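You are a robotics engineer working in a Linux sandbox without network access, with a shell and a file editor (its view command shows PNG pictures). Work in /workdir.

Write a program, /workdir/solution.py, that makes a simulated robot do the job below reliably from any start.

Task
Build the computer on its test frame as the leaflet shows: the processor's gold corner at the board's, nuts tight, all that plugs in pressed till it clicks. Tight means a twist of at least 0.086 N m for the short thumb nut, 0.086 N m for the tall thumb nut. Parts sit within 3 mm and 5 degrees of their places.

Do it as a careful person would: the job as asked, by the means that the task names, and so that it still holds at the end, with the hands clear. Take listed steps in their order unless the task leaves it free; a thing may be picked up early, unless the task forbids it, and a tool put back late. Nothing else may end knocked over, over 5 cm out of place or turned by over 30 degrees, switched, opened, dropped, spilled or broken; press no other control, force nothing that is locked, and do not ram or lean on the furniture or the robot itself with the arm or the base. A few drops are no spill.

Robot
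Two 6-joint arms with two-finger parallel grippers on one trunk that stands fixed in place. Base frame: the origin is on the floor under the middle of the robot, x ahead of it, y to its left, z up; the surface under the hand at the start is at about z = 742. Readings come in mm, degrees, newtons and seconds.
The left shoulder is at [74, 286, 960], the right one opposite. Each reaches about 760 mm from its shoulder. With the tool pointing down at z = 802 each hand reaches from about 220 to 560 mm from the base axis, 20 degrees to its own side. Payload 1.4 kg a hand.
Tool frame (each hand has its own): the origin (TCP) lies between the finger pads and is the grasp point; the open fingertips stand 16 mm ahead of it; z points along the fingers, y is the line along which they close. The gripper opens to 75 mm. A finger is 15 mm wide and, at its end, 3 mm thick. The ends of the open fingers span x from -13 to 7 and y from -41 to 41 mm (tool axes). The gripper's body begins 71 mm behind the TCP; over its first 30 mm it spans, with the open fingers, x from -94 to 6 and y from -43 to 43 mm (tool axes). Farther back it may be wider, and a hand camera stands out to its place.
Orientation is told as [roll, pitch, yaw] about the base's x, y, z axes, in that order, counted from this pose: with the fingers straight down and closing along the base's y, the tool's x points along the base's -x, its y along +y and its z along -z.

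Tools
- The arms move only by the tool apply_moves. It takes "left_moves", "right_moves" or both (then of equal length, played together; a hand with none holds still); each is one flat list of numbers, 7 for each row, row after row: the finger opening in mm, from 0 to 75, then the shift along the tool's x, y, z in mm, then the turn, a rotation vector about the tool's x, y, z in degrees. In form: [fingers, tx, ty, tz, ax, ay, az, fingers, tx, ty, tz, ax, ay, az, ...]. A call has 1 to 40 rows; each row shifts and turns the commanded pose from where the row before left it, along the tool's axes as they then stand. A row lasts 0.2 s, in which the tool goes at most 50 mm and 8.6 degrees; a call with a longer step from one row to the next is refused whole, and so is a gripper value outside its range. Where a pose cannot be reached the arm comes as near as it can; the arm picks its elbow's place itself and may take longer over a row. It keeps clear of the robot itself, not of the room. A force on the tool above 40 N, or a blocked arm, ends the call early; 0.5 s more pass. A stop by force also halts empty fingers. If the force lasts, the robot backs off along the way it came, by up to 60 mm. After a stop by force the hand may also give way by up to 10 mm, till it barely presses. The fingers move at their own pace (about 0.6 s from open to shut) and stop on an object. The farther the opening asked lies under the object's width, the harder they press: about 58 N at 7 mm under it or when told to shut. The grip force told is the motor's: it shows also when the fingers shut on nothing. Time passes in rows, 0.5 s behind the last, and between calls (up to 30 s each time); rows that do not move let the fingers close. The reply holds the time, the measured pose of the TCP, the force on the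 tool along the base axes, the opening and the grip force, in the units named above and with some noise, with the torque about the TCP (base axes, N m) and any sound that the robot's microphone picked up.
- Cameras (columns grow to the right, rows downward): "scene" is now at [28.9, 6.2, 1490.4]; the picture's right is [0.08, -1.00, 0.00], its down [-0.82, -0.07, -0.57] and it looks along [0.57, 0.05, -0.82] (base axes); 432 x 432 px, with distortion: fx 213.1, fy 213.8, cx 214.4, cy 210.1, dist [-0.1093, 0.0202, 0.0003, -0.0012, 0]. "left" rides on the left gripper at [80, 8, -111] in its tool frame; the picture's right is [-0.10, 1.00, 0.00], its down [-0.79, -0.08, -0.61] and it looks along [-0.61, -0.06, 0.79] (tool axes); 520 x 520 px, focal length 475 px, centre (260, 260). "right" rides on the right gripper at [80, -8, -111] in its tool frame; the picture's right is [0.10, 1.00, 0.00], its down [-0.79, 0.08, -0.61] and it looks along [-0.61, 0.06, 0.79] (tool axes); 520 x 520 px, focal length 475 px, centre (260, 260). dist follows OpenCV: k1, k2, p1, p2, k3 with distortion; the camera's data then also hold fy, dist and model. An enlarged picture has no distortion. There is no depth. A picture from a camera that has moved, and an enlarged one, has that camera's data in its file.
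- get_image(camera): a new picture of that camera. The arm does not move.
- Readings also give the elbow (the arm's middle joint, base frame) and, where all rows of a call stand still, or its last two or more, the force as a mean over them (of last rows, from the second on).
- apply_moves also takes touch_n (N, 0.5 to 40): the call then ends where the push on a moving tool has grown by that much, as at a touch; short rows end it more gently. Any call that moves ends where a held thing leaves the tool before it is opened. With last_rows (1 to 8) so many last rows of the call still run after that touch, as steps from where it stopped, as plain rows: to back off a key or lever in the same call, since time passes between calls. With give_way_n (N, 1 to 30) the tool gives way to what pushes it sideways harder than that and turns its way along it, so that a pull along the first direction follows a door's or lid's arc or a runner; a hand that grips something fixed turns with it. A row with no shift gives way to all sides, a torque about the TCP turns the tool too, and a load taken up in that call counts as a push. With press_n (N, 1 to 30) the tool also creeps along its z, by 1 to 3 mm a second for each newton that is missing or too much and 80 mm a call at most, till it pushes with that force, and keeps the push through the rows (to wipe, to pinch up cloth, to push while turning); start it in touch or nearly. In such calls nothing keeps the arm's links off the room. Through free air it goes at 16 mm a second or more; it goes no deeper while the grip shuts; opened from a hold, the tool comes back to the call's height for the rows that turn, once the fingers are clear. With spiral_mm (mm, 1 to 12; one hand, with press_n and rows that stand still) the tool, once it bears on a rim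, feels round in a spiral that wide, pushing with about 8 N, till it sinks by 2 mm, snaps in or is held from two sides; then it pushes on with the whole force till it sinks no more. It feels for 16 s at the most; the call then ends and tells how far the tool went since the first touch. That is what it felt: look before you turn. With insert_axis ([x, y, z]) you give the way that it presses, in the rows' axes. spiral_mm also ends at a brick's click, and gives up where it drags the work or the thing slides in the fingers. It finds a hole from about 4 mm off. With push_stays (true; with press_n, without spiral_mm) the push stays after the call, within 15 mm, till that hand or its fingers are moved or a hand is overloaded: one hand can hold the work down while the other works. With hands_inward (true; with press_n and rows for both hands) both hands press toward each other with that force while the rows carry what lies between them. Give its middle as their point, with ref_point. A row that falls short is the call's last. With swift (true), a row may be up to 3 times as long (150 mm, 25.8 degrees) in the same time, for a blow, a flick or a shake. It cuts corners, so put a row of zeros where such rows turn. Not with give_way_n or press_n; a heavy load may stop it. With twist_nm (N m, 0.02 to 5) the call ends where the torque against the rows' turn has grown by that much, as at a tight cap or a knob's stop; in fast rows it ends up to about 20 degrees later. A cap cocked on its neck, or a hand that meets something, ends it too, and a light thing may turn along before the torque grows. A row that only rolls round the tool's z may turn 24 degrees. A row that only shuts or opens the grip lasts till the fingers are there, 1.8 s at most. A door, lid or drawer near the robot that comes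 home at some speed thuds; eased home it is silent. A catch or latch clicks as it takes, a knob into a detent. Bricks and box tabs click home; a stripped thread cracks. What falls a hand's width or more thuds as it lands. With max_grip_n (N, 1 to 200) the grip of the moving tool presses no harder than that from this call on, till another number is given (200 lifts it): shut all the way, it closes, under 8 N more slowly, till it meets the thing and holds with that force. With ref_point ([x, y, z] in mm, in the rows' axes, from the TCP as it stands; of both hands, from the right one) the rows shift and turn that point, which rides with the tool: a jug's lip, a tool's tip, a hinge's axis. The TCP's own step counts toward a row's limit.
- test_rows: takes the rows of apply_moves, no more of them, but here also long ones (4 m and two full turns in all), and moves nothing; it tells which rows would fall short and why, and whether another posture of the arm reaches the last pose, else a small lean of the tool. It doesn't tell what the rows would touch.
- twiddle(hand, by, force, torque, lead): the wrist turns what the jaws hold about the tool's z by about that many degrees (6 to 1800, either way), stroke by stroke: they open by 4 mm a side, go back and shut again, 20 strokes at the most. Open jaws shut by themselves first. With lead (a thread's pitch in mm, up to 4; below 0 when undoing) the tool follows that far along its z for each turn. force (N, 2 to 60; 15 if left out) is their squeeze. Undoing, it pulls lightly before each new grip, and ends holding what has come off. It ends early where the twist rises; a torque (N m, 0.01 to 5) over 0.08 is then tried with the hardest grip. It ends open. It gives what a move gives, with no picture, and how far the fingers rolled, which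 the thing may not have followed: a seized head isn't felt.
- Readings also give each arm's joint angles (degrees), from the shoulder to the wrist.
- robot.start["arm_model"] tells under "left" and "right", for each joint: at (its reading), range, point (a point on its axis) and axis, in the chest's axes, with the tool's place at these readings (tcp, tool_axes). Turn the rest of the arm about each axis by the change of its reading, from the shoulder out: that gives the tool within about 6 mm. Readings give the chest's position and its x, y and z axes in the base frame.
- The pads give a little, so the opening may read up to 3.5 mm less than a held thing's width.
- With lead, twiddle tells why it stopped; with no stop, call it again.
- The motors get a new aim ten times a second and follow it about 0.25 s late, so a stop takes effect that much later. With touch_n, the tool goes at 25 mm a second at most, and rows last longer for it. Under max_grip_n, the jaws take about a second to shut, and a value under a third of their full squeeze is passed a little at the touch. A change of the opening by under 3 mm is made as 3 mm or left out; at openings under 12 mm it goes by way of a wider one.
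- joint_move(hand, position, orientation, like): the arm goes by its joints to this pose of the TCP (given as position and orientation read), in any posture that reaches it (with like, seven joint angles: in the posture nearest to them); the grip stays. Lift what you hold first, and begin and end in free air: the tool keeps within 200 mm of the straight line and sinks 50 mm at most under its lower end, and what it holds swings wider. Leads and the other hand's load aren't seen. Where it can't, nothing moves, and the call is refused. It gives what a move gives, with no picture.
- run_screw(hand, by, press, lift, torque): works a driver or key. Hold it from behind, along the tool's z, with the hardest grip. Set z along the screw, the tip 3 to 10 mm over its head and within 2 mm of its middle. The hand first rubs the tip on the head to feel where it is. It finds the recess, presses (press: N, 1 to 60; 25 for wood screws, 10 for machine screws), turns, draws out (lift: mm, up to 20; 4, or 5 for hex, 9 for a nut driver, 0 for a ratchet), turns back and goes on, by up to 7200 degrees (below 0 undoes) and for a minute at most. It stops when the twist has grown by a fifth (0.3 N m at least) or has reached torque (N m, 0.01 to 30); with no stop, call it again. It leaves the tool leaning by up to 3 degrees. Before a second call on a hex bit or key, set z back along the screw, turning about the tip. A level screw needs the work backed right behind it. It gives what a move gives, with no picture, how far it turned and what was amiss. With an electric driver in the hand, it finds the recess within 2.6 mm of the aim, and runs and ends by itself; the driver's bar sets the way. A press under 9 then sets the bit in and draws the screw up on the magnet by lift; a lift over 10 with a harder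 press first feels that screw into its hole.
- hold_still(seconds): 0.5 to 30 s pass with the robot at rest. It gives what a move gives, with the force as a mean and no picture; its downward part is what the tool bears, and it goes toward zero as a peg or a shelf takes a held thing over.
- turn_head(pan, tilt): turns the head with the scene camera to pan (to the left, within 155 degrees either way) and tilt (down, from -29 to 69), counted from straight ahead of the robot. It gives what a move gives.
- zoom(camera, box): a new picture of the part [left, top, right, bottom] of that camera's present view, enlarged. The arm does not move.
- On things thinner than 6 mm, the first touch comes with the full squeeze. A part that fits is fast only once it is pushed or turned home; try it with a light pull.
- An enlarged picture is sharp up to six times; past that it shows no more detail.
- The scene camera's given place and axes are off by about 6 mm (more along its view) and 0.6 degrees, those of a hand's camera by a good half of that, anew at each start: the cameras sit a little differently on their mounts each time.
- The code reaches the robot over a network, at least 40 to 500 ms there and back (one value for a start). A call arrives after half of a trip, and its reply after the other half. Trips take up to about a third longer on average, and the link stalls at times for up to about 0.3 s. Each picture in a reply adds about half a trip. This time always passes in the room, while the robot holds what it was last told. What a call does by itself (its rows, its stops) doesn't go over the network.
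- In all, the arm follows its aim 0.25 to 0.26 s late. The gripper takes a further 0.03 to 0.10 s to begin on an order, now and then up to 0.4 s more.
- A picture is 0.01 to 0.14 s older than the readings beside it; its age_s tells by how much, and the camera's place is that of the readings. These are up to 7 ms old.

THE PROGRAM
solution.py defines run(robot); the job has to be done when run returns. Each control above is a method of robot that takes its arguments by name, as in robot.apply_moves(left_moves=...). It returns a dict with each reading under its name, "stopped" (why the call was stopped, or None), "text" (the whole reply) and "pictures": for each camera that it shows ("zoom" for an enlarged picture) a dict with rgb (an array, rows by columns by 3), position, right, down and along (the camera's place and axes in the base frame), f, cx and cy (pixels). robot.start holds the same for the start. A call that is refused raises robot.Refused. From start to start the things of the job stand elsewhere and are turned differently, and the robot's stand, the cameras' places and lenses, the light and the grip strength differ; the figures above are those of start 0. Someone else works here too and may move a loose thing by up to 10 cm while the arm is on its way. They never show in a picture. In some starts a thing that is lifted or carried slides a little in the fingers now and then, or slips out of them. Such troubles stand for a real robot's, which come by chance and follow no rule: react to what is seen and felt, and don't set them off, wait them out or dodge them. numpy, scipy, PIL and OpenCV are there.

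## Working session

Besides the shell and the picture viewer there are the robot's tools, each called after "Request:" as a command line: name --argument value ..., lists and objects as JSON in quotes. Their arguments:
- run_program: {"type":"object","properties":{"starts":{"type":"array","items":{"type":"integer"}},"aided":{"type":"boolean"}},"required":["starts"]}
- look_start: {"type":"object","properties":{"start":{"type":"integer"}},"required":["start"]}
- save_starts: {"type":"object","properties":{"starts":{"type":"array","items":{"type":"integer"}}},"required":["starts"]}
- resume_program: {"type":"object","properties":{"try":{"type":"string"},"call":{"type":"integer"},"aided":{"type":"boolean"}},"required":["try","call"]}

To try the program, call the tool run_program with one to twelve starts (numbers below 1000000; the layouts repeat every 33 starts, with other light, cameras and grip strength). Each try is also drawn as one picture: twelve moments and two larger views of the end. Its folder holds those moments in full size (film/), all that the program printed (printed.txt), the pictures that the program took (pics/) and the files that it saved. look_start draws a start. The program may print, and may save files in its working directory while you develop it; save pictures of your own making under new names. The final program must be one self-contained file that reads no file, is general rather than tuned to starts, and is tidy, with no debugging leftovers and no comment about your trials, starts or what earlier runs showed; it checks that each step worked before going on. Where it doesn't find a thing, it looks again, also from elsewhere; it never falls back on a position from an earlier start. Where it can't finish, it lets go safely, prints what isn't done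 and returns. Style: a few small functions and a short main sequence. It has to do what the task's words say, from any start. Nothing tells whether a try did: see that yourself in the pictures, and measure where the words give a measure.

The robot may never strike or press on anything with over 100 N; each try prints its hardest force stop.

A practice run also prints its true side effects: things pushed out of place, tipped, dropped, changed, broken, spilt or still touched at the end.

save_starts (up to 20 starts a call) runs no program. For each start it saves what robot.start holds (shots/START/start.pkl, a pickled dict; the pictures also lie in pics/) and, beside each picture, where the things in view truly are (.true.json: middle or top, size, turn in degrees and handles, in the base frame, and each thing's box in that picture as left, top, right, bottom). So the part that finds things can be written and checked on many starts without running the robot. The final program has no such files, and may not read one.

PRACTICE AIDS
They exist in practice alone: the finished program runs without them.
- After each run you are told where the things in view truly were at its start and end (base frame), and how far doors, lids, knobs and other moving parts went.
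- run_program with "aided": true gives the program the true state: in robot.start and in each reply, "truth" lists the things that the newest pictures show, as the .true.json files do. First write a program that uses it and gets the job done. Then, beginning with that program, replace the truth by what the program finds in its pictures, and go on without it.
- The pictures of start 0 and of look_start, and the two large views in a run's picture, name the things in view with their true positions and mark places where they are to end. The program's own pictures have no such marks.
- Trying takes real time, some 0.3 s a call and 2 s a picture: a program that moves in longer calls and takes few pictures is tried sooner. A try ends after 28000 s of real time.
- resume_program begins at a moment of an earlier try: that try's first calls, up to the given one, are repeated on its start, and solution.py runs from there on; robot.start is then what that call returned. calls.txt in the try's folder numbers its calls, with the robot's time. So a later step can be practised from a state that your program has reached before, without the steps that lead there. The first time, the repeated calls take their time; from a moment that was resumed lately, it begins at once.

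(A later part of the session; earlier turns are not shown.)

View /workdir/runs/002_start1/pics/000_scene.png

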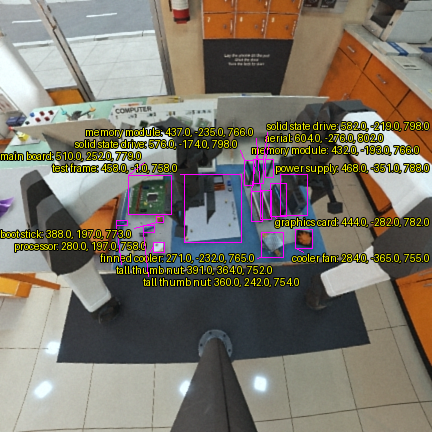

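```bash
cd /workdir; python3 - <<'E'
import json,glob
for s in range(20):
    d={}
    for c in ['scene','left','right']:
        for t in json.load(open(f'shots/{s}/pics/000_{c}.true.json'))['things']:
            d[(t['name'],tuple(t['centre']))]=t
    print('start',s)
    for k,t in sorted(d.items()):
        print('   ',t['name'],t['centre'],t['size'],t['yaw'],t['tilt'],t['foot_top_z'],{a:b for a,b in t.items() if a not in('name','centre','size','yaw','tilt','foot_top_z','box')} or '')
E
```

```text
start 0
    aerial [591.0, -353.0, 802.0] [12.0, 12.0, 108.0] -91.0 0 [748.0, 856.0] 
    aerial [592.0, -298.0, 802.0] [12.0, 12.0, 108.0] -91.0 0 [748.0, 856.0] 
    beeper [614.0, 121.0, 748.0] [12.0, 12.0, 16.0] -38.0 90 [742.0, 754.0] 
    cooler fan [298.0, -266.0, 755.0] [60.0, 60.0, 15.0] -143.0 0 [748.0, 763.0] 
    finned cooler [246.0, 104.0, 759.0] [58.0, 106.0, 35.0] -43.0 0 [742.0, 777.0] 
    graphics card [432.0, -278.0, 782.0] [15.0, 130.0, 69.0] -91.0 3 [747.0, 817.0] 
    main board [531.0, 303.0, 779.0] [170.0, 170.0, 35.0] -87.0 0 [762.0, 797.0] 
    memory module [433.0, -231.0, 766.0] [6.0, 133.0, 37.0] -91.0 2 [748.0, 785.0] 
    memory module [434.0, -189.0, 766.0] [6.0, 133.0, 37.0] -91.0 2 [748.0, 785.0] 
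    power supply [370.0, -347.0, 788.0] [40.0, 150.0, 81.0] -89.0 0 [748.0, 829.0] 
    processor [304.0, 235.0, 758.0] [38.0, 38.0, 4.0] 3.0 0 [756.0, 760.0] 
    solid state drive [578.0, -237.0, 798.0] [7.0, 70.0, 100.0] -91.0 0 [748.0, 848.0] 
    solid state drive [579.0, -192.0, 798.0] [7.0, 70.0, 100.0] -91.0 0 [748.0, 848.0] 
    tall thumb nut [386.0, 284.0, 754.0] [16.0, 16.0, 42.0] -167.0 85 [742.0, 767.0] 
    tall thumb nut [427.0, 414.0, 752.0] [16.0, 16.0, 42.0] 89.0 95 [742.0, 761.0] 
    test frame [434.0, 8.0, 758.0] [310.0, 220.0, 33.0] -88.0 0 [742.0, 775.0] 
start 1
    aerial [604.0, -276.0, 802.0] [12.0, 12.0, 108.0] -82.0 0 [748.0, 856.0] 
    aerial [612.0, -331.0, 802.0] [12.0, 12.0, 108.0] -82.0 0 [748.0, 856.0] 
    boot stick [388.0, 197.0, 773.0] [18.0, 8.0, 50.0] -90.0 0 [748.0, 798.0] 
    cooler fan [284.0, -365.0, 755.0] [60.0, 60.0, 15.0] -108.0 0 [748.0, 763.0] 
    finned cooler [271.0, -232.0, 765.0] [58.0, 106.0, 35.0] -63.0 0 [748.0, 783.0] 
    graphics card [444.0, -282.0, 782.0] [15.0, 130.0, 69.0] -82.0 3 [747.0, 817.0] 
    main board [510.0, 252.0, 779.0] [170.0, 170.0, 35.0] -90.0 0 [762.0, 797.0] 
    memory module [432.0, -193.0, 766.0] [6.0, 133.0, 37.0] -82.0 2 [748.0, 785.0] 
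    memory module [437.0, -235.0, 766.0] [6.0, 133.0, 37.0] -82.0 2 [748.0, 785.0] 
    power supply [468.0, -351.0, 788.0] [40.0, 150.0, 81.0] -82.0 0 [748.0, 829.0] 
    processor [280.0, 197.0, 758.0] [38.0, 38.0, 4.0] 0.0 0 [756.0, 760.0] 
    solid state drive [576.0, -174.0, 798.0] [7.0, 70.0, 100.0] -82.0 0 [748.0, 848.0] 
    solid state drive [582.0, -219.0, 798.0] [7.0, 70.0, 100.0] -82.0 0 [748.0, 848.0] 
    tall thumb nut [360.0, 242.0, 754.0] [16.0, 16.0, 42.0] -149.0 85 [742.0, 767.0] 
    tall thumb nut [391.0, 364.0, 752.0] [16.0, 16.0, 42.0] 154.0 74 [736.0, 768.0] 
    test frame [458.0, -1.0, 758.0] [310.0, 220.0, 33.0] 3.0 0 [742.0, 775.0] 
start 2
    aerial [535.0, -353.0, 802.0] [12.0, 12.0, 108.0] -90.0 0 [748.0, 856.0] 
    aerial [535.0, -298.0, 802.0] [12.0, 12.0, 108.0] -90.0 0 [748.0, 856.0] 
    cooler fan [188.0, -359.0, 754.0] [60.0, 60.0, 15.0] -103.0 7 [742.0, 766.0] 
    finned cooler [207.0, -175.0, 765.0] [58.0, 106.0, 35.0] -46.0 0 [748.0, 783.0] 
    graphics card [375.0, -281.0, 782.0] [15.0, 130.0, 69.0] -90.0 3 [747.0, 817.0] 
    main board [428.0, 312.0, 779.0] [170.0, 170.0, 35.0] -91.0 0 [762.0, 797.0] 
    memory module [375.0, -234.0, 766.0] [6.0, 133.0, 37.0] -90.0 2 [748.0, 785.0] 
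    memory module [375.0, -192.0, 766.0] [6.0, 133.0, 37.0] -90.0 2 [748.0, 785.0] 
    power supply [390.0, -354.0, 788.0] [40.0, 150.0, 81.0] -90.0 0 [748.0, 829.0] 
    processor [197.0, 261.0, 758.0] [38.0, 38.0, 4.0] -1.0 0 [756.0, 760.0] 
    short thumb nut [223.0, 408.0, 756.0] [16.0, 16.0, 20.0] -171.0 90 [748.0, 764.0] 
    solid state drive [520.0, -238.0, 798.0] [7.0, 70.0, 100.0] -90.0 0 [748.0, 848.0] 
    solid state drive [520.0, -193.0, 798.0] [7.0, 70.0, 100.0] -90.0 0 [748.0, 848.0] 
    tall thumb nut [304.0, 390.0, 769.0] [16.0, 16.0, 42.0] -91.0 0 [748.0, 790.0] 
    tall thumb nut [305.0, 309.0, 755.0] [16.0, 16.0, 42.0] -177.0 84 [745.0, 765.0] 
    test frame [429.0, 19.0, 758.0] [310.0, 220.0, 33.0] 83.0 0 [742.0, 775.0] 
start 3
    aerial [635.0, -398.0, 802.0] [12.0, 12.0, 108.0] -90.0 0 [748.0, 856.0] 
    cooler fan [340.0, -113.0, 749.0] [60.0, 60.0, 15.0] -163.0 0 [742.0, 757.0] 
    finned cooler [305.0, -438.0, 765.0] [58.0, 106.0, 35.0] 37.0 0 [748.0, 783.0] 
    graphics card [475.0, -381.0, 782.0] [15.0, 130.0, 69.0] -90.0 3 [747.0, 817.0] 
    main board [569.0, 205.0, 779.0] [170.0, 170.0, 35.0] -95.0 0 [762.0, 797.0] 
    memory module [475.0, -334.0, 766.0] [6.0, 133.0, 37.0] -90.0 2 [748.0, 785.0] 
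    memory module [475.0, -292.0, 766.0] [6.0, 133.0, 37.0] -90.0 2 [748.0, 785.0] 
    power supply [490.0, -454.0, 788.0] [40.0, 150.0, 81.0] -90.0 0 [748.0, 829.0] 
    processor [335.0, 171.0, 758.0] [38.0, 38.0, 4.0] -5.0 0 [756.0, 760.0] 
    short thumb nut [267.0, 270.0, 750.0] [16.0, 16.0, 20.0] 123.0 90 [742.0, 758.0] 
    short thumb nut [273.0, 151.0, 750.0] [16.0, 16.0, 20.0] -135.0 90 [742.0, 758.0] 
    solid state drive [620.0, -338.0, 798.0] [7.0, 70.0, 100.0] -90.0 0 [748.0, 848.0] 
    solid state drive [620.0, -293.0, 798.0] [7.0, 70.0, 100.0] -90.0 0 [748.0, 848.0] 
    tall thumb nut [362.0, 288.0, 755.0] [16.0, 16.0, 42.0] -106.0 84 [745.0, 765.0] 
    tall thumb nut [401.0, 194.0, 755.0] [16.0, 16.0, 42.0] 92.0 84 [745.0, 765.0] 
    test frame [549.0, -93.0, 758.0] [310.0, 220.0, 33.0] -86.0 0 [742.0, 775.0] 
start 4
    aerial [706.0, -350.0, 802.0] [12.0, 12.0, 108.0] -90.0 0 [748.0, 856.0] 
    aerial [706.0, -295.0, 802.0] [12.0, 12.0, 108.0] -90.0 0 [748.0, 856.0] 
    finned cooler [372.0, -214.0, 765.0] [58.0, 106.0, 35.0] 169.0 0 [748.0, 783.0] 
    graphics card [546.0, -280.0, 782.0] [15.0, 130.0, 69.0] -90.0 3 [747.0, 817.0] 
    main board [636.0, 289.0, 779.0] [170.0, 170.0, 35.0] -90.0 0 [762.0, 797.0] 
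    memory module [546.0, -232.0, 766.0] [6.0, 133.0, 37.0] -90.0 2 [748.0, 785.0] 
    memory module [546.0, -190.0, 766.0] [6.0, 133.0, 37.0] -90.0 2 [748.0, 785.0] 
    power supply [561.0, -352.0, 788.0] [40.0, 150.0, 81.0] -90.0 0 [748.0, 829.0] 
    processor [405.0, 235.0, 758.0] [38.0, 38.0, 4.0] 0.0 0 [756.0, 760.0] 
    short thumb nut [322.0, 272.0, 750.0] [16.0, 16.0, 20.0] -63.0 90 [742.0, 758.0] 
    short thumb nut [346.0, 404.0, 750.0] [16.0, 16.0, 20.0] 168.0 90 [742.0, 758.0] 
    solid state drive [691.0, -235.0, 798.0] [7.0, 70.0, 100.0] -90.0 0 [748.0, 848.0] 
    solid state drive [691.0, -190.0, 798.0] [7.0, 70.0, 100.0] -90.0 0 [748.0, 848.0] 
    tall thumb nut [492.0, 292.0, 755.0] [16.0, 16.0, 42.0] -11.0 84 [745.0, 765.0] 
    tall thumb nut [511.0, 365.0, 769.0] [16.0, 16.0, 42.0] -90.0 0 [748.0, 790.0] 
    test frame [582.0, 9.0, 758.0] [310.0, 220.0, 33.0] -86.0 0 [742.0, 775.0] 
start 5
    aerial [654.0, -433.0, 802.0] [12.0, 12.0, 108.0] -89.0 0 [748.0, 856.0] 
    aerial [654.0, -378.0, 802.0] [12.0, 12.0, 108.0] -89.0 0 [748.0, 856.0] 
    finned cooler [332.0, -324.0, 765.0] [58.0, 106.0, 35.0] -52.0 0 [748.0, 783.0] 
    graphics card [493.0, -365.0, 782.0] [15.0, 130.0, 69.0] -89.0 3 [747.0, 817.0] 
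    main board [572.0, 195.0, 779.0] [170.0, 170.0, 35.0] -91.0 0 [762.0, 797.0] 
    memory module [492.0, -275.0, 766.0] [6.0, 133.0, 37.0] -89.0 2 [748.0, 785.0] 
    memory module [493.0, -317.0, 766.0] [6.0, 133.0, 37.0] -89.0 2 [748.0, 785.0] 
    power supply [509.0, -436.0, 788.0] [40.0, 150.0, 81.0] -89.0 0 [748.0, 829.0] 
    processor [341.0, 144.0, 758.0] [38.0, 38.0, 4.0] -1.0 0 [756.0, 760.0] 
    short thumb nut [276.0, 286.0, 750.0] [16.0, 16.0, 20.0] -103.0 90 [742.0, 758.0] 
    short thumb nut [338.0, 207.0, 756.0] [16.0, 16.0, 20.0] -150.0 90 [748.0, 764.0] 
    solid state drive [637.0, -274.0, 798.0] [7.0, 70.0, 100.0] -89.0 0 [748.0, 848.0] 
    solid state drive [638.0, -319.0, 798.0] [7.0, 70.0, 100.0] -89.0 0 [748.0, 848.0] 
    tall thumb nut [377.0, 324.0, 748.0] [16.0, 16.0, 42.0] -144.0 85 [736.0, 761.0] 
    tall thumb nut [456.0, 247.0, 754.0] [16.0, 16.0, 42.0] 126.0 85 [742.0, 767.0] 
    test frame [549.0, -79.0, 758.0] [310.0, 220.0, 33.0] -91.0 0 [742.0, 775.0] 
start 6
    aerial [585.0, -398.0, 802.0] [12.0, 12.0, 108.0] -90.0 0 [748.0, 856.0] 
    cooler fan [290.0, -448.0, 755.0] [60.0, 60.0, 15.0] -90.0 0 [748.0, 763.0] 
    finned cooler [233.0, -257.0, 763.0] [58.0, 106.0, 35.0] -176.0 6 [741.0, 785.0] 
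    graphics card [425.0, -381.0, 782.0] [15.0, 130.0, 69.0] -90.0 3 [747.0, 817.0] 
    main board [515.0, 203.0, 779.0] [170.0, 170.0, 35.0] -88.0 0 [762.0, 797.0] 
    memory module [425.0, -334.0, 766.0] [6.0, 133.0, 37.0] -90.0 2 [748.0, 785.0] 
    memory module [425.0, -292.0, 766.0] [6.0, 133.0, 37.0] -90.0 2 [748.0, 785.0] 
    power supply [486.0, -448.0, 788.0] [40.0, 150.0, 81.0] 98.0 0 [748.0, 829.0] 
    processor [287.0, 139.0, 758.0] [38.0, 38.0, 4.0] 2.0 0 [756.0, 760.0] 
    short thumb nut [228.0, 289.0, 750.0] [16.0, 16.0, 20.0] 93.0 90 [742.0, 758.0] 
    short thumb nut [274.0, 186.0, 755.0] [16.0, 16.0, 20.0] -59.0 90 [745.0, 766.0] 
    solid state drive [570.0, -338.0, 798.0] [7.0, 70.0, 100.0] -90.0 0 [748.0, 848.0] 
    solid state drive [570.0, -293.0, 798.0] [7.0, 70.0, 100.0] -90.0 0 [748.0, 848.0] 
    tall thumb nut [360.0, 215.0, 754.0] [16.0, 16.0, 42.0] 178.0 85 [742.0, 767.0] 
    tall thumb nut [374.0, 321.0, 748.0] [16.0, 16.0, 42.0] 72.0 85 [736.0, 761.0] 
    test frame [462.0, -139.0, 758.0] [310.0, 220.0, 33.0] -1.0 0 [742.0, 775.0] 
start 7
    aerial [630.0, -354.0, 802.0] [12.0, 12.0, 108.0] -91.0 0 [748.0, 856.0] 
    aerial [631.0, -299.0, 802.0] [12.0, 12.0, 108.0] -91.0 0 [748.0, 856.0] 
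    cooler fan [335.0, -346.0, 755.0] [60.0, 60.0, 15.0] -91.0 0 [748.0, 763.0] 
    finned cooler [316.0, -231.0, 765.0] [58.0, 106.0, 35.0] 175.0 0 [748.0, 783.0] 
    graphics card [471.0, -281.0, 782.0] [15.0, 130.0, 69.0] -91.0 3 [747.0, 817.0] 
    main board [576.0, 278.0, 779.0] [170.0, 170.0, 35.0] -91.0 0 [762.0, 797.0] 
    memory module [472.0, -234.0, 766.0] [6.0, 133.0, 37.0] -91.0 2 [748.0, 785.0] 
    memory module [472.0, -192.0, 766.0] [6.0, 133.0, 37.0] -91.0 2 [748.0, 785.0] 
    power supply [485.0, -353.0, 788.0] [40.0, 150.0, 81.0] -91.0 0 [748.0, 829.0] 
    processor [346.0, 227.0, 758.0] [38.0, 38.0, 4.0] -1.0 0 [756.0, 760.0] 
    short thumb nut [363.0, 346.0, 755.0] [16.0, 16.0, 20.0] -94.0 90 [745.0, 766.0] 
    solid state drive [617.0, -239.0, 798.0] [7.0, 70.0, 100.0] -91.0 0 [748.0, 848.0] 
    solid state drive [617.0, -194.0, 798.0] [7.0, 70.0, 100.0] -91.0 0 [748.0, 848.0] 
    tall thumb nut [402.0, 392.0, 753.0] [16.0, 16.0, 42.0] 104.0 73 [739.0, 767.0] 
    tall thumb nut [467.0, 325.0, 754.0] [16.0, 16.0, 42.0] -172.0 85 [742.0, 767.0] 
    test frame [552.0, 3.0, 758.0] [310.0, 220.0, 33.0] -90.0 0 [742.0, 775.0] 
start 8
    aerial [650.0, -391.0, 802.0] [12.0, 12.0, 108.0] -92.0 0 [748.0, 856.0] 
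    aerial [652.0, -336.0, 802.0] [12.0, 12.0, 108.0] -92.0 0 [748.0, 856.0] 
    finned cooler [385.0, -286.0, 765.0] [58.0, 106.0, 35.0] 180.0 0 [748.0, 783.0] 
    graphics card [493.0, -314.0, 782.0] [15.0, 130.0, 69.0] -92.0 3 [747.0, 817.0] 
    main board [573.0, 269.0, 779.0] [170.0, 170.0, 35.0] -88.0 0 [762.0, 797.0] 
    memory module [495.0, -267.0, 766.0] [6.0, 133.0, 37.0] -92.0 2 [748.0, 785.0] 
    memory module [496.0, -225.0, 766.0] [6.0, 133.0, 37.0] -92.0 2 [748.0, 785.0] 
    power supply [505.0, -387.0, 788.0] [40.0, 150.0, 81.0] -92.0 0 [748.0, 829.0] 
    processor [345.0, 205.0, 758.0] [38.0, 38.0, 4.0] 2.0 0 [756.0, 760.0] 
    short thumb nut [280.0, 273.0, 749.0] [16.0, 16.0, 20.0] -15.0 90 [739.0, 760.0] 
    short thumb nut [368.0, 351.0, 756.0] [16.0, 16.0, 20.0] -91.0 90 [748.0, 764.0] 
    solid state drive [639.0, -275.0, 798.0] [7.0, 70.0, 100.0] -92.0 0 [748.0, 848.0] 
    solid state drive [641.0, -230.0, 798.0] [7.0, 70.0, 100.0] -92.0 0 [748.0, 848.0] 
    tall thumb nut [428.0, 293.0, 755.0] [16.0, 16.0, 42.0] 129.0 84 [745.0, 765.0] 
    tall thumb nut [462.0, 346.0, 755.0] [16.0, 16.0, 42.0] 75.0 84 [745.0, 765.0] 
    test frame [448.0, -21.0, 758.0] [310.0, 220.0, 33.0] -5.0 0 [742.0, 775.0] 
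start 9
    aerial [685.0, -298.0, 802.0] [12.0, 12.0, 108.0] -90.0 0 [748.0, 856.0] 
    cooler fan [339.0, -110.0, 749.0] [60.0, 60.0, 15.0] -107.0 0 [742.0, 757.0] 
    finned cooler [358.0, -304.0, 765.0] [58.0, 106.0, 35.0] -140.0 0 [748.0, 783.0] 
    graphics card [525.0, -281.0, 782.0] [15.0, 130.0, 69.0] -90.0 3 [747.0, 817.0] 
    main board [618.0, 293.0, 779.0] [170.0, 170.0, 35.0] -91.0 0 [762.0, 797.0] 
    memory module [525.0, -234.0, 766.0] [6.0, 133.0, 37.0] -90.0 2 [748.0, 785.0] 
    memory module [525.0, -192.0, 766.0] [6.0, 133.0, 37.0] -90.0 2 [748.0, 785.0] 
    power supply [540.0, -354.0, 788.0] [40.0, 150.0, 81.0] -90.0 0 [748.0, 829.0] 
    processor [386.0, 244.0, 758.0] [38.0, 38.0, 4.0] -1.0 0 [756.0, 760.0] 
    short thumb nut [328.0, 318.0, 750.0] [16.0, 16.0, 20.0] -14.0 90 [742.0, 758.0] 
    short thumb nut [379.0, 361.0, 756.0] [16.0, 16.0, 20.0] -11.0 90 [748.0, 764.0] 
    solid state drive [670.0, -238.0, 798.0] [7.0, 70.0, 100.0] -90.0 0 [748.0, 848.0] 
    solid state drive [670.0, -193.0, 798.0] [7.0, 70.0, 100.0] -90.0 0 [748.0, 848.0] 
    tall thumb nut [404.0, 419.0, 748.0] [16.0, 16.0, 42.0] -124.0 85 [736.0, 761.0] 
    tall thumb nut [500.0, 341.0, 755.0] [16.0, 16.0, 42.0] -146.0 84 [745.0, 765.0] 
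    test frame [512.0, 2.0, 758.0] [310.0, 220.0, 33.0] -92.0 0 [742.0, 775.0] 
start 10
    aerial [685.0, -203.0, 802.0] [12.0, 12.0, 108.0] -90.0 0 [748.0, 856.0] 
    aerial [685.0, -148.0, 802.0] [12.0, 12.0, 108.0] -90.0 0 [748.0, 856.0] 
    finned cooler [358.0, 134.0, 759.0] [58.0, 106.0, 35.0] -83.0 0 [742.0, 777.0] 
    graphics card [525.0, -131.0, 782.0] [15.0, 130.0, 69.0] -90.0 3 [747.0, 817.0] 
    main board [618.0, 433.0, 779.0] [170.0, 170.0, 35.0] -89.0 0 [762.0, 797.0] 
    memory module [525.0, -84.0, 766.0] [6.0, 133.0, 37.0] -90.0 2 [748.0, 785.0] 
    memory module [525.0, -42.0, 766.0] [6.0, 133.0, 37.0] -90.0 2 [748.0, 785.0] 
    power supply [540.0, -204.0, 788.0] [40.0, 150.0, 81.0] -90.0 0 [748.0, 829.0] 
    processor [388.0, 376.0, 758.0] [38.0, 38.0, 4.0] 1.0 0 [756.0, 760.0] 
    short thumb nut [337.0, 432.0, 750.0] [16.0, 16.0, 20.0] -62.0 90 [742.0, 758.0] 
    short thumb nut [373.0, 515.0, 755.0] [16.0, 16.0, 20.0] 33.0 90 [745.0, 766.0] 
    solid state drive [670.0, -88.0, 798.0] [7.0, 70.0, 100.0] -90.0 0 [748.0, 848.0] 
    solid state drive [670.0, -43.0, 798.0] [7.0, 70.0, 100.0] -90.0 0 [748.0, 848.0] 
    tall thumb nut [454.0, 541.0, 752.0] [16.0, 16.0, 42.0] 106.0 96 [742.0, 762.0] 
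    tall thumb nut [480.0, 457.0, 754.0] [16.0, 16.0, 42.0] 24.0 85 [742.0, 767.0] 
    test frame [558.0, 152.0, 758.0] [310.0, 220.0, 33.0] -88.0 0 [742.0, 775.0] 
start 11
    aerial [685.0, -403.0, 802.0] [12.0, 12.0, 108.0] -90.0 0 [748.0, 856.0] 
    aerial [685.0, -348.0, 802.0] [12.0, 12.0, 108.0] -90.0 0 [748.0, 856.0] 
    finned cooler [359.0, -239.0, 765.0] [58.0, 106.0, 35.0] -130.0 0 [748.0, 783.0] 
    graphics card [525.0, -331.0, 782.0] [15.0, 130.0, 69.0] -90.0 3 [747.0, 817.0] 
    main board [617.0, 275.0, 779.0] [170.0, 170.0, 35.0] -88.0 0 [762.0, 797.0] 
    memory module [525.0, -284.0, 766.0] [6.0, 133.0, 37.0] -90.0 2 [748.0, 785.0] 
    memory module [525.0, -242.0, 766.0] [6.0, 133.0, 37.0] -90.0 2 [748.0, 785.0] 
    power supply [570.0, -404.0, 788.0] [40.0, 150.0, 81.0] 91.0 0 [748.0, 829.0] 
    processor [390.0, 211.0, 758.0] [38.0, 38.0, 4.0] 2.0 0 [756.0, 760.0] 
    short thumb nut [316.0, 323.0, 750.0] [16.0, 16.0, 20.0] 164.0 90 [742.0, 758.0] 
    short thumb nut [318.0, 235.0, 750.0] [16.0, 16.0, 20.0] 53.0 90 [742.0, 758.0] 
    solid state drive [670.0, -288.0, 798.0] [7.0, 70.0, 100.0] -90.0 0 [748.0, 848.0] 
    solid state drive [670.0, -243.0, 798.0] [7.0, 70.0, 100.0] -90.0 0 [748.0, 848.0] 
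    tall thumb nut [444.0, 228.0, 755.0] [16.0, 16.0, 42.0] -170.0 84 [745.0, 765.0] 
    tall thumb nut [475.0, 364.0, 755.0] [16.0, 16.0, 42.0] -160.0 84 [745.0, 765.0] 
    test frame [558.0, -45.0, 758.0] [310.0, 220.0, 33.0] -91.0 0 [742.0, 775.0] 
start 12
    aerial [653.0, -331.0, 802.0] [12.0, 12.0, 108.0] -91.0 0 [748.0, 856.0] 
    cooler fan [458.0, -150.0, 749.0] [60.0, 60.0, 15.0] 92.0 0 [742.0, 757.0] 
    finned cooler [281.0, -229.0, 759.0] [58.0, 106.0, 35.0] -3.0 0 [742.0, 777.0] 
    graphics card [494.0, -312.0, 782.0] [15.0, 130.0, 69.0] -91.0 3 [747.0, 817.0] 
    main board [569.0, 239.0, 779.0] [170.0, 170.0, 35.0] -91.0 0 [762.0, 797.0] 
    memory module [495.0, -264.0, 766.0] [6.0, 133.0, 37.0] -91.0 2 [748.0, 785.0] 
    memory module [495.0, -222.0, 766.0] [6.0, 133.0, 37.0] -91.0 2 [748.0, 785.0] 
    power supply [523.0, -371.0, 788.0] [40.0, 150.0, 81.0] 102.0 0 [748.0, 829.0] 
    processor [338.0, 189.0, 758.0] [38.0, 38.0, 4.0] -1.0 0 [756.0, 760.0] 
    short thumb nut [282.0, 330.0, 750.0] [16.0, 16.0, 20.0] -90.0 90 [742.0, 758.0] 
    short thumb nut [371.0, 371.0, 750.0] [16.0, 16.0, 20.0] -178.0 90 [742.0, 758.0] 
    solid state drive [639.0, -270.0, 798.0] [7.0, 70.0, 100.0] -91.0 0 [748.0, 848.0] 
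    solid state drive [640.0, -225.0, 798.0] [7.0, 70.0, 100.0] -91.0 0 [748.0, 848.0] 
    tall thumb nut [418.0, 204.0, 755.0] [16.0, 16.0, 42.0] -66.0 84 [745.0, 765.0] 
    tall thumb nut [425.0, 358.0, 748.0] [16.0, 16.0, 42.0] -89.0 85 [736.0, 761.0] 
    test frame [484.0, 10.0, 758.0] [310.0, 220.0, 33.0] 0.0 0 [742.0, 775.0] 
start 13
    aerial [585.0, -348.0, 802.0] [12.0, 12.0, 108.0] -90.0 0 [748.0, 856.0] 
    cooler fan [446.0, -184.0, 749.0] [60.0, 60.0, 15.0] 72.0 0 [742.0, 757.0] 
    finned cooler [269.0, -246.0, 765.0] [58.0, 106.0, 35.0] -94.0 0 [748.0, 783.0] 
    graphics card [425.0, -331.0, 782.0] [15.0, 130.0, 69.0] -90.0 3 [747.0, 817.0] 
    main board [510.0, 252.0, 779.0] [170.0, 170.0, 35.0] -90.0 0 [762.0, 797.0] 
    memory module [425.0, -284.0, 766.0] [6.0, 133.0, 37.0] -90.0 2 [748.0, 785.0] 
    memory module [425.0, -242.0, 766.0] [6.0, 133.0, 37.0] -90.0 2 [748.0, 785.0] 
    power supply [440.0, -404.0, 788.0] [40.0, 150.0, 81.0] -90.0 0 [748.0, 829.0] 
    processor [280.0, 197.0, 758.0] [38.0, 38.0, 4.0] 0.0 0 [756.0, 760.0] 
    short thumb nut [224.0, 353.0, 750.0] [16.0, 16.0, 20.0] -101.0 90 [742.0, 758.0] 
    short thumb nut [234.0, 231.0, 750.0] [16.0, 16.0, 20.0] 49.0 90 [742.0, 758.0] 
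    solid state drive [570.0, -288.0, 798.0] [7.0, 70.0, 100.0] -90.0 0 [748.0, 848.0] 
    solid state drive [570.0, -243.0, 798.0] [7.0, 70.0, 100.0] -90.0 0 [748.0, 848.0] 
    tall thumb nut [373.0, 377.0, 748.0] [16.0, 16.0, 42.0] 111.0 85 [736.0, 761.0] 
    tall thumb nut [374.0, 268.0, 755.0] [16.0, 16.0, 42.0] 86.0 84 [745.0, 765.0] 
    test frame [431.0, -15.0, 758.0] [310.0, 220.0, 33.0] 2.0 0 [742.0, 775.0] 
start 14
    aerial [685.0, -353.0, 802.0] [12.0, 12.0, 108.0] -90.0 0 [748.0, 856.0] 
    aerial [685.0, -298.0, 802.0] [12.0, 12.0, 108.0] -90.0 0 [748.0, 856.0] 
    finned cooler [387.0, -238.0, 765.0] [58.0, 106.0, 35.0] 0.0 0 [748.0, 783.0] 
    graphics card [525.0, -281.0, 782.0] [15.0, 130.0, 69.0] -90.0 3 [747.0, 817.0] 
    main board [584.0, 281.0, 779.0] [170.0, 170.0, 35.0] -86.0 0 [762.0, 797.0] 
    memory module [525.0, -234.0, 766.0] [6.0, 133.0, 37.0] -90.0 2 [748.0, 785.0] 
    memory module [525.0, -192.0, 766.0] [6.0, 133.0, 37.0] -90.0 2 [748.0, 785.0] 
    power supply [540.0, -354.0, 788.0] [40.0, 150.0, 81.0] -90.0 0 [748.0, 829.0] 
    processor [358.0, 211.0, 758.0] [38.0, 38.0, 4.0] 4.0 0 [756.0, 760.0] 
    short thumb nut [325.0, 360.0, 756.0] [16.0, 16.0, 20.0] -52.0 90 [748.0, 764.0] 
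    short thumb nut [336.0, 315.0, 756.0] [16.0, 16.0, 20.0] 162.0 90 [748.0, 764.0] 
    solid state drive [670.0, -238.0, 798.0] [7.0, 70.0, 100.0] -90.0 0 [748.0, 848.0] 
    solid state drive [670.0, -193.0, 798.0] [7.0, 70.0, 100.0] -90.0 0 [748.0, 848.0] 
    tall thumb nut [455.0, 348.0, 769.0] [16.0, 16.0, 42.0] -86.0 0 [748.0, 790.0] 
    tall thumb nut [467.0, 259.0, 755.0] [16.0, 16.0, 42.0] 142.0 84 [745.0, 765.0] 
    test frame [528.0, -42.0, 758.0] [310.0, 220.0, 33.0] -180.0 0 [742.0, 775.0] 
start 15
    aerial [635.0, -298.0, 802.0] [12.0, 12.0, 108.0] -90.0 0 [748.0, 856.0] 
    cooler fan [288.0, -97.0, 749.0] [60.0, 60.0, 15.0] 78.0 0 [742.0, 757.0] 
    finned cooler [337.0, -238.0, 765.0] [58.0, 106.0, 35.0] 0.0 0 [748.0, 783.0] 
    graphics card [475.0, -281.0, 782.0] [15.0, 130.0, 69.0] -90.0 3 [747.0, 817.0] 
    main board [584.0, 315.0, 779.0] [170.0, 170.0, 35.0] -90.0 0 [762.0, 797.0] 
    memory module [475.0, -234.0, 766.0] [6.0, 133.0, 37.0] -90.0 2 [748.0, 785.0] 
    memory module [475.0, -192.0, 766.0] [6.0, 133.0, 37.0] -90.0 2 [748.0, 785.0] 
    power supply [496.0, -360.0, 788.0] [40.0, 150.0, 81.0] -81.0 0 [748.0, 829.0] 
    processor [354.0, 259.0, 758.0] [38.0, 38.0, 4.0] 0.0 0 [756.0, 760.0] 
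    short thumb nut [281.0, 331.0, 750.0] [16.0, 16.0, 20.0] 169.0 90 [742.0, 758.0] 
    short thumb nut [377.0, 308.0, 756.0] [16.0, 16.0, 20.0] -96.0 90 [748.0, 764.0] 
    solid state drive [620.0, -238.0, 798.0] [7.0, 70.0, 100.0] -90.0 0 [748.0, 848.0] 
    solid state drive [620.0, -193.0, 798.0] [7.0, 70.0, 100.0] -90.0 0 [748.0, 848.0] 
    tall thumb nut [433.0, 385.0, 755.0] [16.0, 16.0, 42.0] 97.0 84 [745.0, 765.0] 
    tall thumb nut [451.0, 310.0, 755.0] [16.0, 16.0, 42.0] 136.0 84 [745.0, 765.0] 
    test frame [508.0, 56.0, 758.0] [310.0, 220.0, 33.0] -8.0 0 [742.0, 775.0] 
start 16
    aerial [585.0, -353.0, 802.0] [12.0, 12.0, 108.0] -90.0 0 [748.0, 856.0] 
    aerial [585.0, -298.0, 802.0] [12.0, 12.0, 108.0] -90.0 0 [748.0, 856.0] 
    finned cooler [283.0, -257.0, 765.0] [58.0, 106.0, 35.0] -106.0 0 [748.0, 783.0] 
    graphics card [425.0, -281.0, 782.0] [15.0, 130.0, 69.0] -90.0 3 [747.0, 817.0] 
    main board [510.0, 302.0, 779.0] [170.0, 170.0, 35.0] -90.0 0 [762.0, 797.0] 
    memory module [425.0, -234.0, 766.0] [6.0, 133.0, 37.0] -90.0 2 [748.0, 785.0] 
    memory module [425.0, -192.0, 766.0] [6.0, 133.0, 37.0] -90.0 2 [748.0, 785.0] 
    power supply [440.0, -354.0, 788.0] [40.0, 150.0, 81.0] -90.0 0 [748.0, 829.0] 
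    processor [280.0, 247.0, 758.0] [38.0, 38.0, 4.0] 0.0 0 [756.0, 760.0] 
    short thumb nut [231.0, 356.0, 750.0] [16.0, 16.0, 20.0] 99.0 90 [742.0, 758.0] 
    short thumb nut [234.0, 310.0, 750.0] [16.0, 16.0, 20.0] 126.0 90 [742.0, 758.0] 
    solid state drive [570.0, -238.0, 798.0] [7.0, 70.0, 100.0] -90.0 0 [748.0, 848.0] 
    solid state drive [570.0, -193.0, 798.0] [7.0, 70.0, 100.0] -90.0 0 [748.0, 848.0] 
    tall thumb nut [377.0, 287.0, 754.0] [16.0, 16.0, 42.0] -168.0 85 [742.0, 767.0] 
    tall thumb nut [422.0, 425.0, 748.0] [16.0, 16.0, 42.0] 44.0 85 [736.0, 761.0] 
    test frame [435.0, 15.0, 758.0] [310.0, 220.0, 33.0] 160.0 0 [742.0, 775.0] 
start 17
    aerial [685.0, -303.0, 802.0] [12.0, 12.0, 108.0] -90.0 0 [748.0, 856.0] 
    aerial [685.0, -248.0, 802.0] [12.0, 12.0, 108.0] -90.0 0 [748.0, 856.0] 
    cooler fan [378.0, -23.0, 749.0] [60.0, 60.0, 15.0] -136.0 0 [742.0, 757.0] 
    finned cooler [385.0, -304.0, 765.0] [58.0, 106.0, 35.0] 86.0 0 [748.0, 783.0] 
    graphics card [525.0, -231.0, 782.0] [15.0, 130.0, 69.0] -90.0 3 [747.0, 817.0] 
    main board [610.0, 352.0, 779.0] [170.0, 170.0, 35.0] -90.0 0 [762.0, 797.0] 
    memory module [525.0, -184.0, 766.0] [6.0, 133.0, 37.0] -90.0 2 [748.0, 785.0] 
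    memory module [525.0, -142.0, 766.0] [6.0, 133.0, 37.0] -90.0 2 [748.0, 785.0] 
    power supply [540.0, -304.0, 788.0] [40.0, 150.0, 81.0] -90.0 0 [748.0, 829.0] 
    processor [380.0, 297.0, 758.0] [38.0, 38.0, 4.0] 0.0 0 [756.0, 760.0] 
    short thumb nut [327.0, 467.0, 750.0] [16.0, 16.0, 20.0] -71.0 90 [742.0, 758.0] 
    solid state drive [670.0, -188.0, 798.0] [7.0, 70.0, 100.0] -90.0 0 [748.0, 848.0] 
    solid state drive [670.0, -143.0, 798.0] [7.0, 70.0, 100.0] -90.0 0 [748.0, 848.0] 
    tall thumb nut [468.0, 457.0, 752.0] [16.0, 16.0, 42.0] 90.0 97 [742.0, 763.0] 
    tall thumb nut [493.0, 353.0, 754.0] [16.0, 16.0, 42.0] 100.0 85 [742.0, 767.0] 
    test frame [570.0, 65.0, 758.0] [310.0, 220.0, 33.0] -92.0 0 [742.0, 775.0] 
start 18
    aerial [533.0, -392.0, 802.0] [12.0, 12.0, 108.0] -90.0 0 [748.0, 856.0] 
    aerial [533.0, -337.0, 802.0] [12.0, 12.0, 108.0] -90.0 0 [748.0, 856.0] 
    cooler fan [214.0, -350.0, 755.0] [60.0, 60.0, 15.0] 161.0 0 [748.0, 763.0] 
    finned cooler [216.0, -233.0, 765.0] [58.0, 106.0, 35.0] 93.0 0 [748.0, 783.0] 
    graphics card [372.0, -322.0, 782.0] [15.0, 130.0, 69.0] -90.0 3 [747.0, 817.0] 
    main board [473.0, 238.0, 779.0] [170.0, 170.0, 35.0] -92.0 0 [762.0, 797.0] 
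    memory module [372.0, -275.0, 766.0] [6.0, 133.0, 37.0] -90.0 2 [748.0, 785.0] 
    memory module [372.0, -233.0, 766.0] [6.0, 133.0, 37.0] -90.0 2 [748.0, 785.0] 
    power supply [388.0, -394.0, 788.0] [40.0, 150.0, 81.0] -90.0 0 [748.0, 829.0] 
    processor [241.0, 190.0, 758.0] [38.0, 38.0, 4.0] -2.0 0 [756.0, 760.0] 
    short thumb nut [236.0, 370.0, 750.0] [16.0, 16.0, 20.0] 91.0 90 [742.0, 758.0] 
    solid state drive [517.0, -277.0, 798.0] [7.0, 70.0, 100.0] -90.0 0 [748.0, 848.0] 
    solid state drive [517.0, -232.0, 798.0] [7.0, 70.0, 100.0] -90.0 0 [748.0, 848.0] 
    tall thumb nut [331.0, 278.0, 755.0] [16.0, 16.0, 42.0] 88.0 84 [745.0, 765.0] 
    tall thumb nut [341.0, 364.0, 748.0] [16.0, 16.0, 42.0] -143.0 85 [736.0, 761.0] 
    test frame [419.0, -38.0, 758.0] [310.0, 220.0, 33.0] -90.0 0 [742.0, 775.0] 
start 19
    aerial [635.0, -453.0, 802.0] [12.0, 12.0, 108.0] -90.0 0 [748.0, 856.0] 
    aerial [635.0, -398.0, 802.0] [12.0, 12.0, 108.0] -90.0 0 [748.0, 856.0] 
    finned cooler [312.0, -289.0, 765.0] [58.0, 106.0, 35.0] -26.0 0 [748.0, 783.0] 
    graphics card [475.0, -381.0, 782.0] [15.0, 130.0, 69.0] -90.0 3 [747.0, 817.0] 
    main board [576.0, 203.0, 779.0] [170.0, 170.0, 35.0] -88.0 0 [762.0, 797.0] 
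    memory module [475.0, -334.0, 766.0] [6.0, 133.0, 37.0] -90.0 2 [748.0, 785.0] 
    memory module [475.0, -292.0, 766.0] [6.0, 133.0, 37.0] -90.0 2 [748.0, 785.0] 
    power supply [490.0, -454.0, 788.0] [40.0, 150.0, 81.0] -90.0 0 [748.0, 829.0] 
    processor [348.0, 141.0, 758.0] [38.0, 38.0, 4.0] 2.0 0 [756.0, 760.0] 
    short thumb nut [320.0, 60.0, 750.0] [16.0, 16.0, 20.0] 122.0 90 [742.0, 758.0] 
    short thumb nut [338.0, 300.0, 752.0] [16.0, 16.0, 20.0] 88.0 103 [742.0, 762.0] 
    solid state drive [620.0, -338.0, 798.0] [7.0, 70.0, 100.0] -90.0 0 [748.0, 848.0] 
    solid state drive [620.0, -293.0, 798.0] [7.0, 70.0, 100.0] -90.0 0 [748.0, 848.0] 
    tall thumb nut [435.0, 314.0, 751.0] [16.0, 16.0, 42.0] 153.0 95 [739.0, 764.0] 
    tall thumb nut [451.0, 224.0, 769.0] [16.0, 16.0, 42.0] -88.0 0 [748.0, 790.0] 
    test frame [543.0, -94.0, 758.0] [310.0, 220.0, 33.0] 88.0 0 [742.0, 775.0] 
```

```bash
cd /workdir; cat > solution.py <<'E'
import numpy as np, cv2
from scipy.spatial.transform import Rotation as Rot
R0=np.diag([-1.,1,-1])
def rot(rpy): return Rot.from_euler('xyz',rpy,degrees=True).as_matrix()@R0
def rows(p,R,p1,R1,g):
    n=int(max(1,np.ceil(np.linalg.norm(p1-p)/40),np.ceil(np.degrees(Rot.from_matrix(R.T@R1).magnitude())/8)))
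    rv=Rot.from_matrix(R.T@R1).as_rotvec()/n
    out=[]
    for i in range(n):
        out+= [g,*(R.T@(p1-p)/n),*np.degrees(rv)]
        R=R@Rot.from_rotvec(rv).as_matrix()
    return [float(x) for x in out]
def run(robot):
    s=robot.start
    r=robot.apply_moves(left_moves=rows(np.array(s['left_position']),rot(s['left_orientation']),np.array([200,480,1000.]),rot([0,0,30]),75))
    print(r['text'])
    r=robot.apply_moves(right_moves=rows(np.array(s['right_position']),rot(s['right_orientation']),np.array([200,-520,1000.]),rot([0,0,-30]),75))
    print(r['text']); print(r.keys(), r['pictures'].keys())
    r=robot.get_image(camera='scene')
    r=robot.zoom(camera='scene',box=[120,105,240,185]); print(r['text'])
    r=robot.zoom(camera='scene',box=[110,180,230,300])
    r=robot.zoom(camera='scene',box=[170,190,280,300])
    r=robot.zoom(camera='scene',box=[240,175,360,295])
    for x in (125,175):
        r=robot.zoom(camera='scene',box=[x,110,x+65,175])
    print({a:(b if a!='rgb' else b.shape) for a,b in r['pictures']['zoom'].items()})
E
```

```text
(no output)
```

Request:
run_program --starts '[0]' --aided true

```text
start 0: the program ran to its end; ended at 6 s after 9 calls; force stops 0; side effects: none; picture: runs/003_start0/film.png
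truly, at the start (base frame, mm): test frame middle [434.0, 8.0, 758.0], turned -88.0 degrees; main board middle [531.0, 303.0, 779.0], turned -87.0 degrees; processor middle [304.0, 235.0, 758.0], turned 3.0 degrees; finned cooler middle [246.0, 104.0, 759.0], turned -43.0 degrees; power supply middle [370.0, -347.0, 788.0], turned -89.0 degrees; tall thumb nut middle [427.0, 414.0, 752.0], turned 89.0 degrees; memory module middle [434.0, -189.0, 766.0], turned -91.0 degrees; solid state drive middle [579.0, -192.0, 798.0], turned -91.0 degrees; aerial middle [592.0, -298.0, 802.0], turned -91.0 degrees; tall thumb nut middle [386.0, 284.0, 754.0], turned -167.0 degrees; memory module middle [433.0, -231.0, 766.0], turned -91.0 degrees; solid state drive middle [578.0, -237.0, 798.0], turned -91.0 degrees; aerial middle [591.0, -353.0, 802.0], turned -91.0 degrees; graphics card middle [432.0, -278.0, 782.0], turned -91.0 degrees; cooler fan middle [298.0, -266.0, 755.0], turned -143.0 degrees; beeper middle [614.0, 121.0, 748.0], turned -38.0 degrees
truly, at the end (base frame, mm): test frame middle [434.0, 8.0, 758.0], turned -88.0 degrees; main board middle [531.0, 303.0, 779.0], turned -87.0 degrees; processor middle [304.0, 235.0, 758.0], turned 3.0 degrees; finned cooler middle [246.0, 104.0, 759.0], turned -43.0 degrees; power supply middle [370.0, -347.0, 788.0], turned -89.0 degrees; tall thumb nut middle [427.0, 414.0, 752.0], turned 89.0 degrees; memory module middle [434.0, -189.0, 766.0], turned -91.0 degrees; solid state drive middle [579.0, -192.0, 798.0], turned -91.0 degrees; aerial middle [592.0, -298.0, 802.0], turned -91.0 degrees; tall thumb nut middle [386.0, 284.0, 754.0], turned -167.0 degrees; memory module middle [433.0, -231.0, 766.0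], turned -91.0 degrees; solid state drive middle [578.0, -237.0, 798.0], turned -91.0 degrees; aerial middle [591.0, -353.0, 802.0], turned -91.0 degrees; graphics card middle [432.0, -278.0, 782.0], turned -91.0 degrees; cooler fan middle [298.0, -266.0, 755.0], turned -143.0 degrees; beeper middle [614.0, 121.0, 748.0], turned -38.0 degrees
time_s: 2.9
left_position: [199.2, 481.5, 999.9]
left_orientation: [0.2, 0.1, 30.0]
left_contact_force: [2.3, 0.9, 0.7]
left_wrist_torque: [0.02, 0.1, 0.1]
left_finger_gap: 74.9
left_grip_force: 0.0
left_joint angles: [-48.8, -0.4, 0.0, 100.5, 79.9, 90.3, -18.7]
left_elbow: [72.0, 313.9, 1223.9]
right_position: [338.2, -273.4, 959.3]
right_orientation: [0.3, 0.3, 0.0]
right_contact_force: [-0.2, -0.5, 0.3]
right_wrist_torque: [0.0, 0.01, 0.0]
right_finger_gap: 74.9
right_grip_force: 0.0
right_joint angles: [4.5, 11.6, 0.0, 96.5, 72.2, 89.7, 4.6]
right_elbow: [133.0, -294.1, 1219.2]
left joints allow a turn about the tool's z of: [100.0, -150.0]
chest position: [0.0, -0.1, 960.0]
chest axes: [[1.0, 0.0001, 0.0], [-0.0001, 1.0, 0.0], [0.0, 0.0, 1.0]]
head pan, tilt: [4.7, 55.3]
time_s: 5.1
left_position: [199.6, 481.5, 999.9]
left_orientation: [0.2, 0.1, 30.0]
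left_contact_force: [-0.4, -1.1, -0.3]
left_wrist_torque: [0.02, 0.01, 0.0]
left_finger_gap: 74.9
left_grip_force: 0.1
left_joint angles: [-48.7, -0.3, 0.0, 100.4, 79.9, 90.2, -18.7]
left_elbow: [72.0, 313.9, 1223.9]
right_position: [200.6, -520.4, 1000.1]
right_orientation: [-0.2, 0.0, -29.8]
right_contact_force: [1.7, -2.8, 1.0]
right_wrist_torque: [0.05, -0.02, 0.0]
right_finger_gap: 74.9
right_grip_force: 0.0
right_joint angles: [-53.4, 6.4, 0.0, 93.3, 80.2, 90.2, -23.7]
right_elbow: [88.7, -340.0, 1222.0]
right joints allow a turn about the tool's z of: [150.0, -90.0]
chest position: [0.0, -0.1, 960.0]
chest axes: [[1.0, 0.0, 0.0], [0.0, 1.0, 0.0], [0.0, 0.0, 1.0]]
head pan, tilt: [4.7, 55.3]
dict_keys(['stopped', 'text', 'time_s', 'left_position', 'left_orientation', 'left_contact_force', 'left_wrist_torque', 'left_finger_gap', 'left_grip_force', 'left_joint angles', 'left_elbow', 'right_position', 'right_orientation', 'right_contact_force', 'right_wrist_torque', 'right_finger_gap', 'right_grip_force', 'right_joint angles', 'right_elbow', "right joints allow a turn about the tool's z of", 'chest position', 'chest axes', 'head pan, tilt', 'truth', 'pictures']) dict_keys([])
3.45 times; it has an f, cx and cy of its own
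{'position': array([  28.9,    6.2, 1490.4]), 'right': array([ 0.0822, -0.9966,  0.    ]), 'down': array([-0.8194, -0.0676, -0.5692]), 'along': array([ 0.5673,  0.0468, -0.8222]), 'f': 1362.9, 'cx': 261.1, 'cy': 656.2, 'age_s': 0.105, 'rgb': (432, 432, 3)}
```

```bash
cd /workdir; ls -R runs/003_start0; cat runs/003_start0/calls.txt; cat > mont.py <<'E'
import sys,cv2,numpy as np
# mont.py out cols scale files...
out,cols,sc=sys.argv[1],int(sys.argv[2]),float(sys.argv[3])
ims=[cv2.imread(f) for f in sys.argv[4:]]
S=int(sc)
def fit(i):
    k=S/max(i.shape[:2]); i=cv2.resize(i,None,fx=k,fy=k,interpolation=cv2.INTER_CUBIC if k>1 else cv2.INTER_AREA)
    o=np.zeros((S,S,3),np.uint8); o[:i.shape[0],:i.shape[1]]=i[:S,:S]; return o
ims=[fit(i) for i in ims]
for i,f in zip(ims,sys.argv[4:]): cv2.putText(i,'/'.join(f.split('/')[-3:]).replace('pics/','').replace('.png',''),(3,14),0,.45,(0,255,255),1)
while len(ims)%cols: ims.append(np.zeros_like(ims[0]))
cv2.imwrite(out,np.vstack([np.hstack(ims[i:i+cols]) for i in range(0,len(ims),cols)]))
E
python3 mont.py /tmp/m.png 2 800 $(ls runs/003_start0/pics/*zoom*.png | head -4)
```

```text
runs/003_start0:
calls.txt
film
film.png
pics
printed.txt
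solution.py

runs/003_start0/film:
00_0s.png
01_0s.png
02_5s.png
03_5s.png
04_5s.png
05_5s.png
06_5s.png
07_5s.png
08_5s.png
09_5s.png
10_6s.png
11_6s.png

runs/003_start0/pics:
000_left.json
000_left.png
000_right.json
000_right.png
000_scene.json
000_scene.png
004_scene.json
004_scene.png
005_zoom.json
005_zoom.png
006_zoom.json
006_zoom.png
007_zoom.json
007_zoom.png
008_zoom.json
008_zoom.png
009_zoom.json
009_zoom.png
010_zoom.json
010_zoom.png
1 2.9 s apply_moves
2 5.1 s apply_moves
3 5.2 s get_image
4 5.3 s zoom
5 5.5 s zoom
6 5.7 s zoom
7 5.8 s zoom
8 6.0 s zoom
9 6.2 s zoom
```

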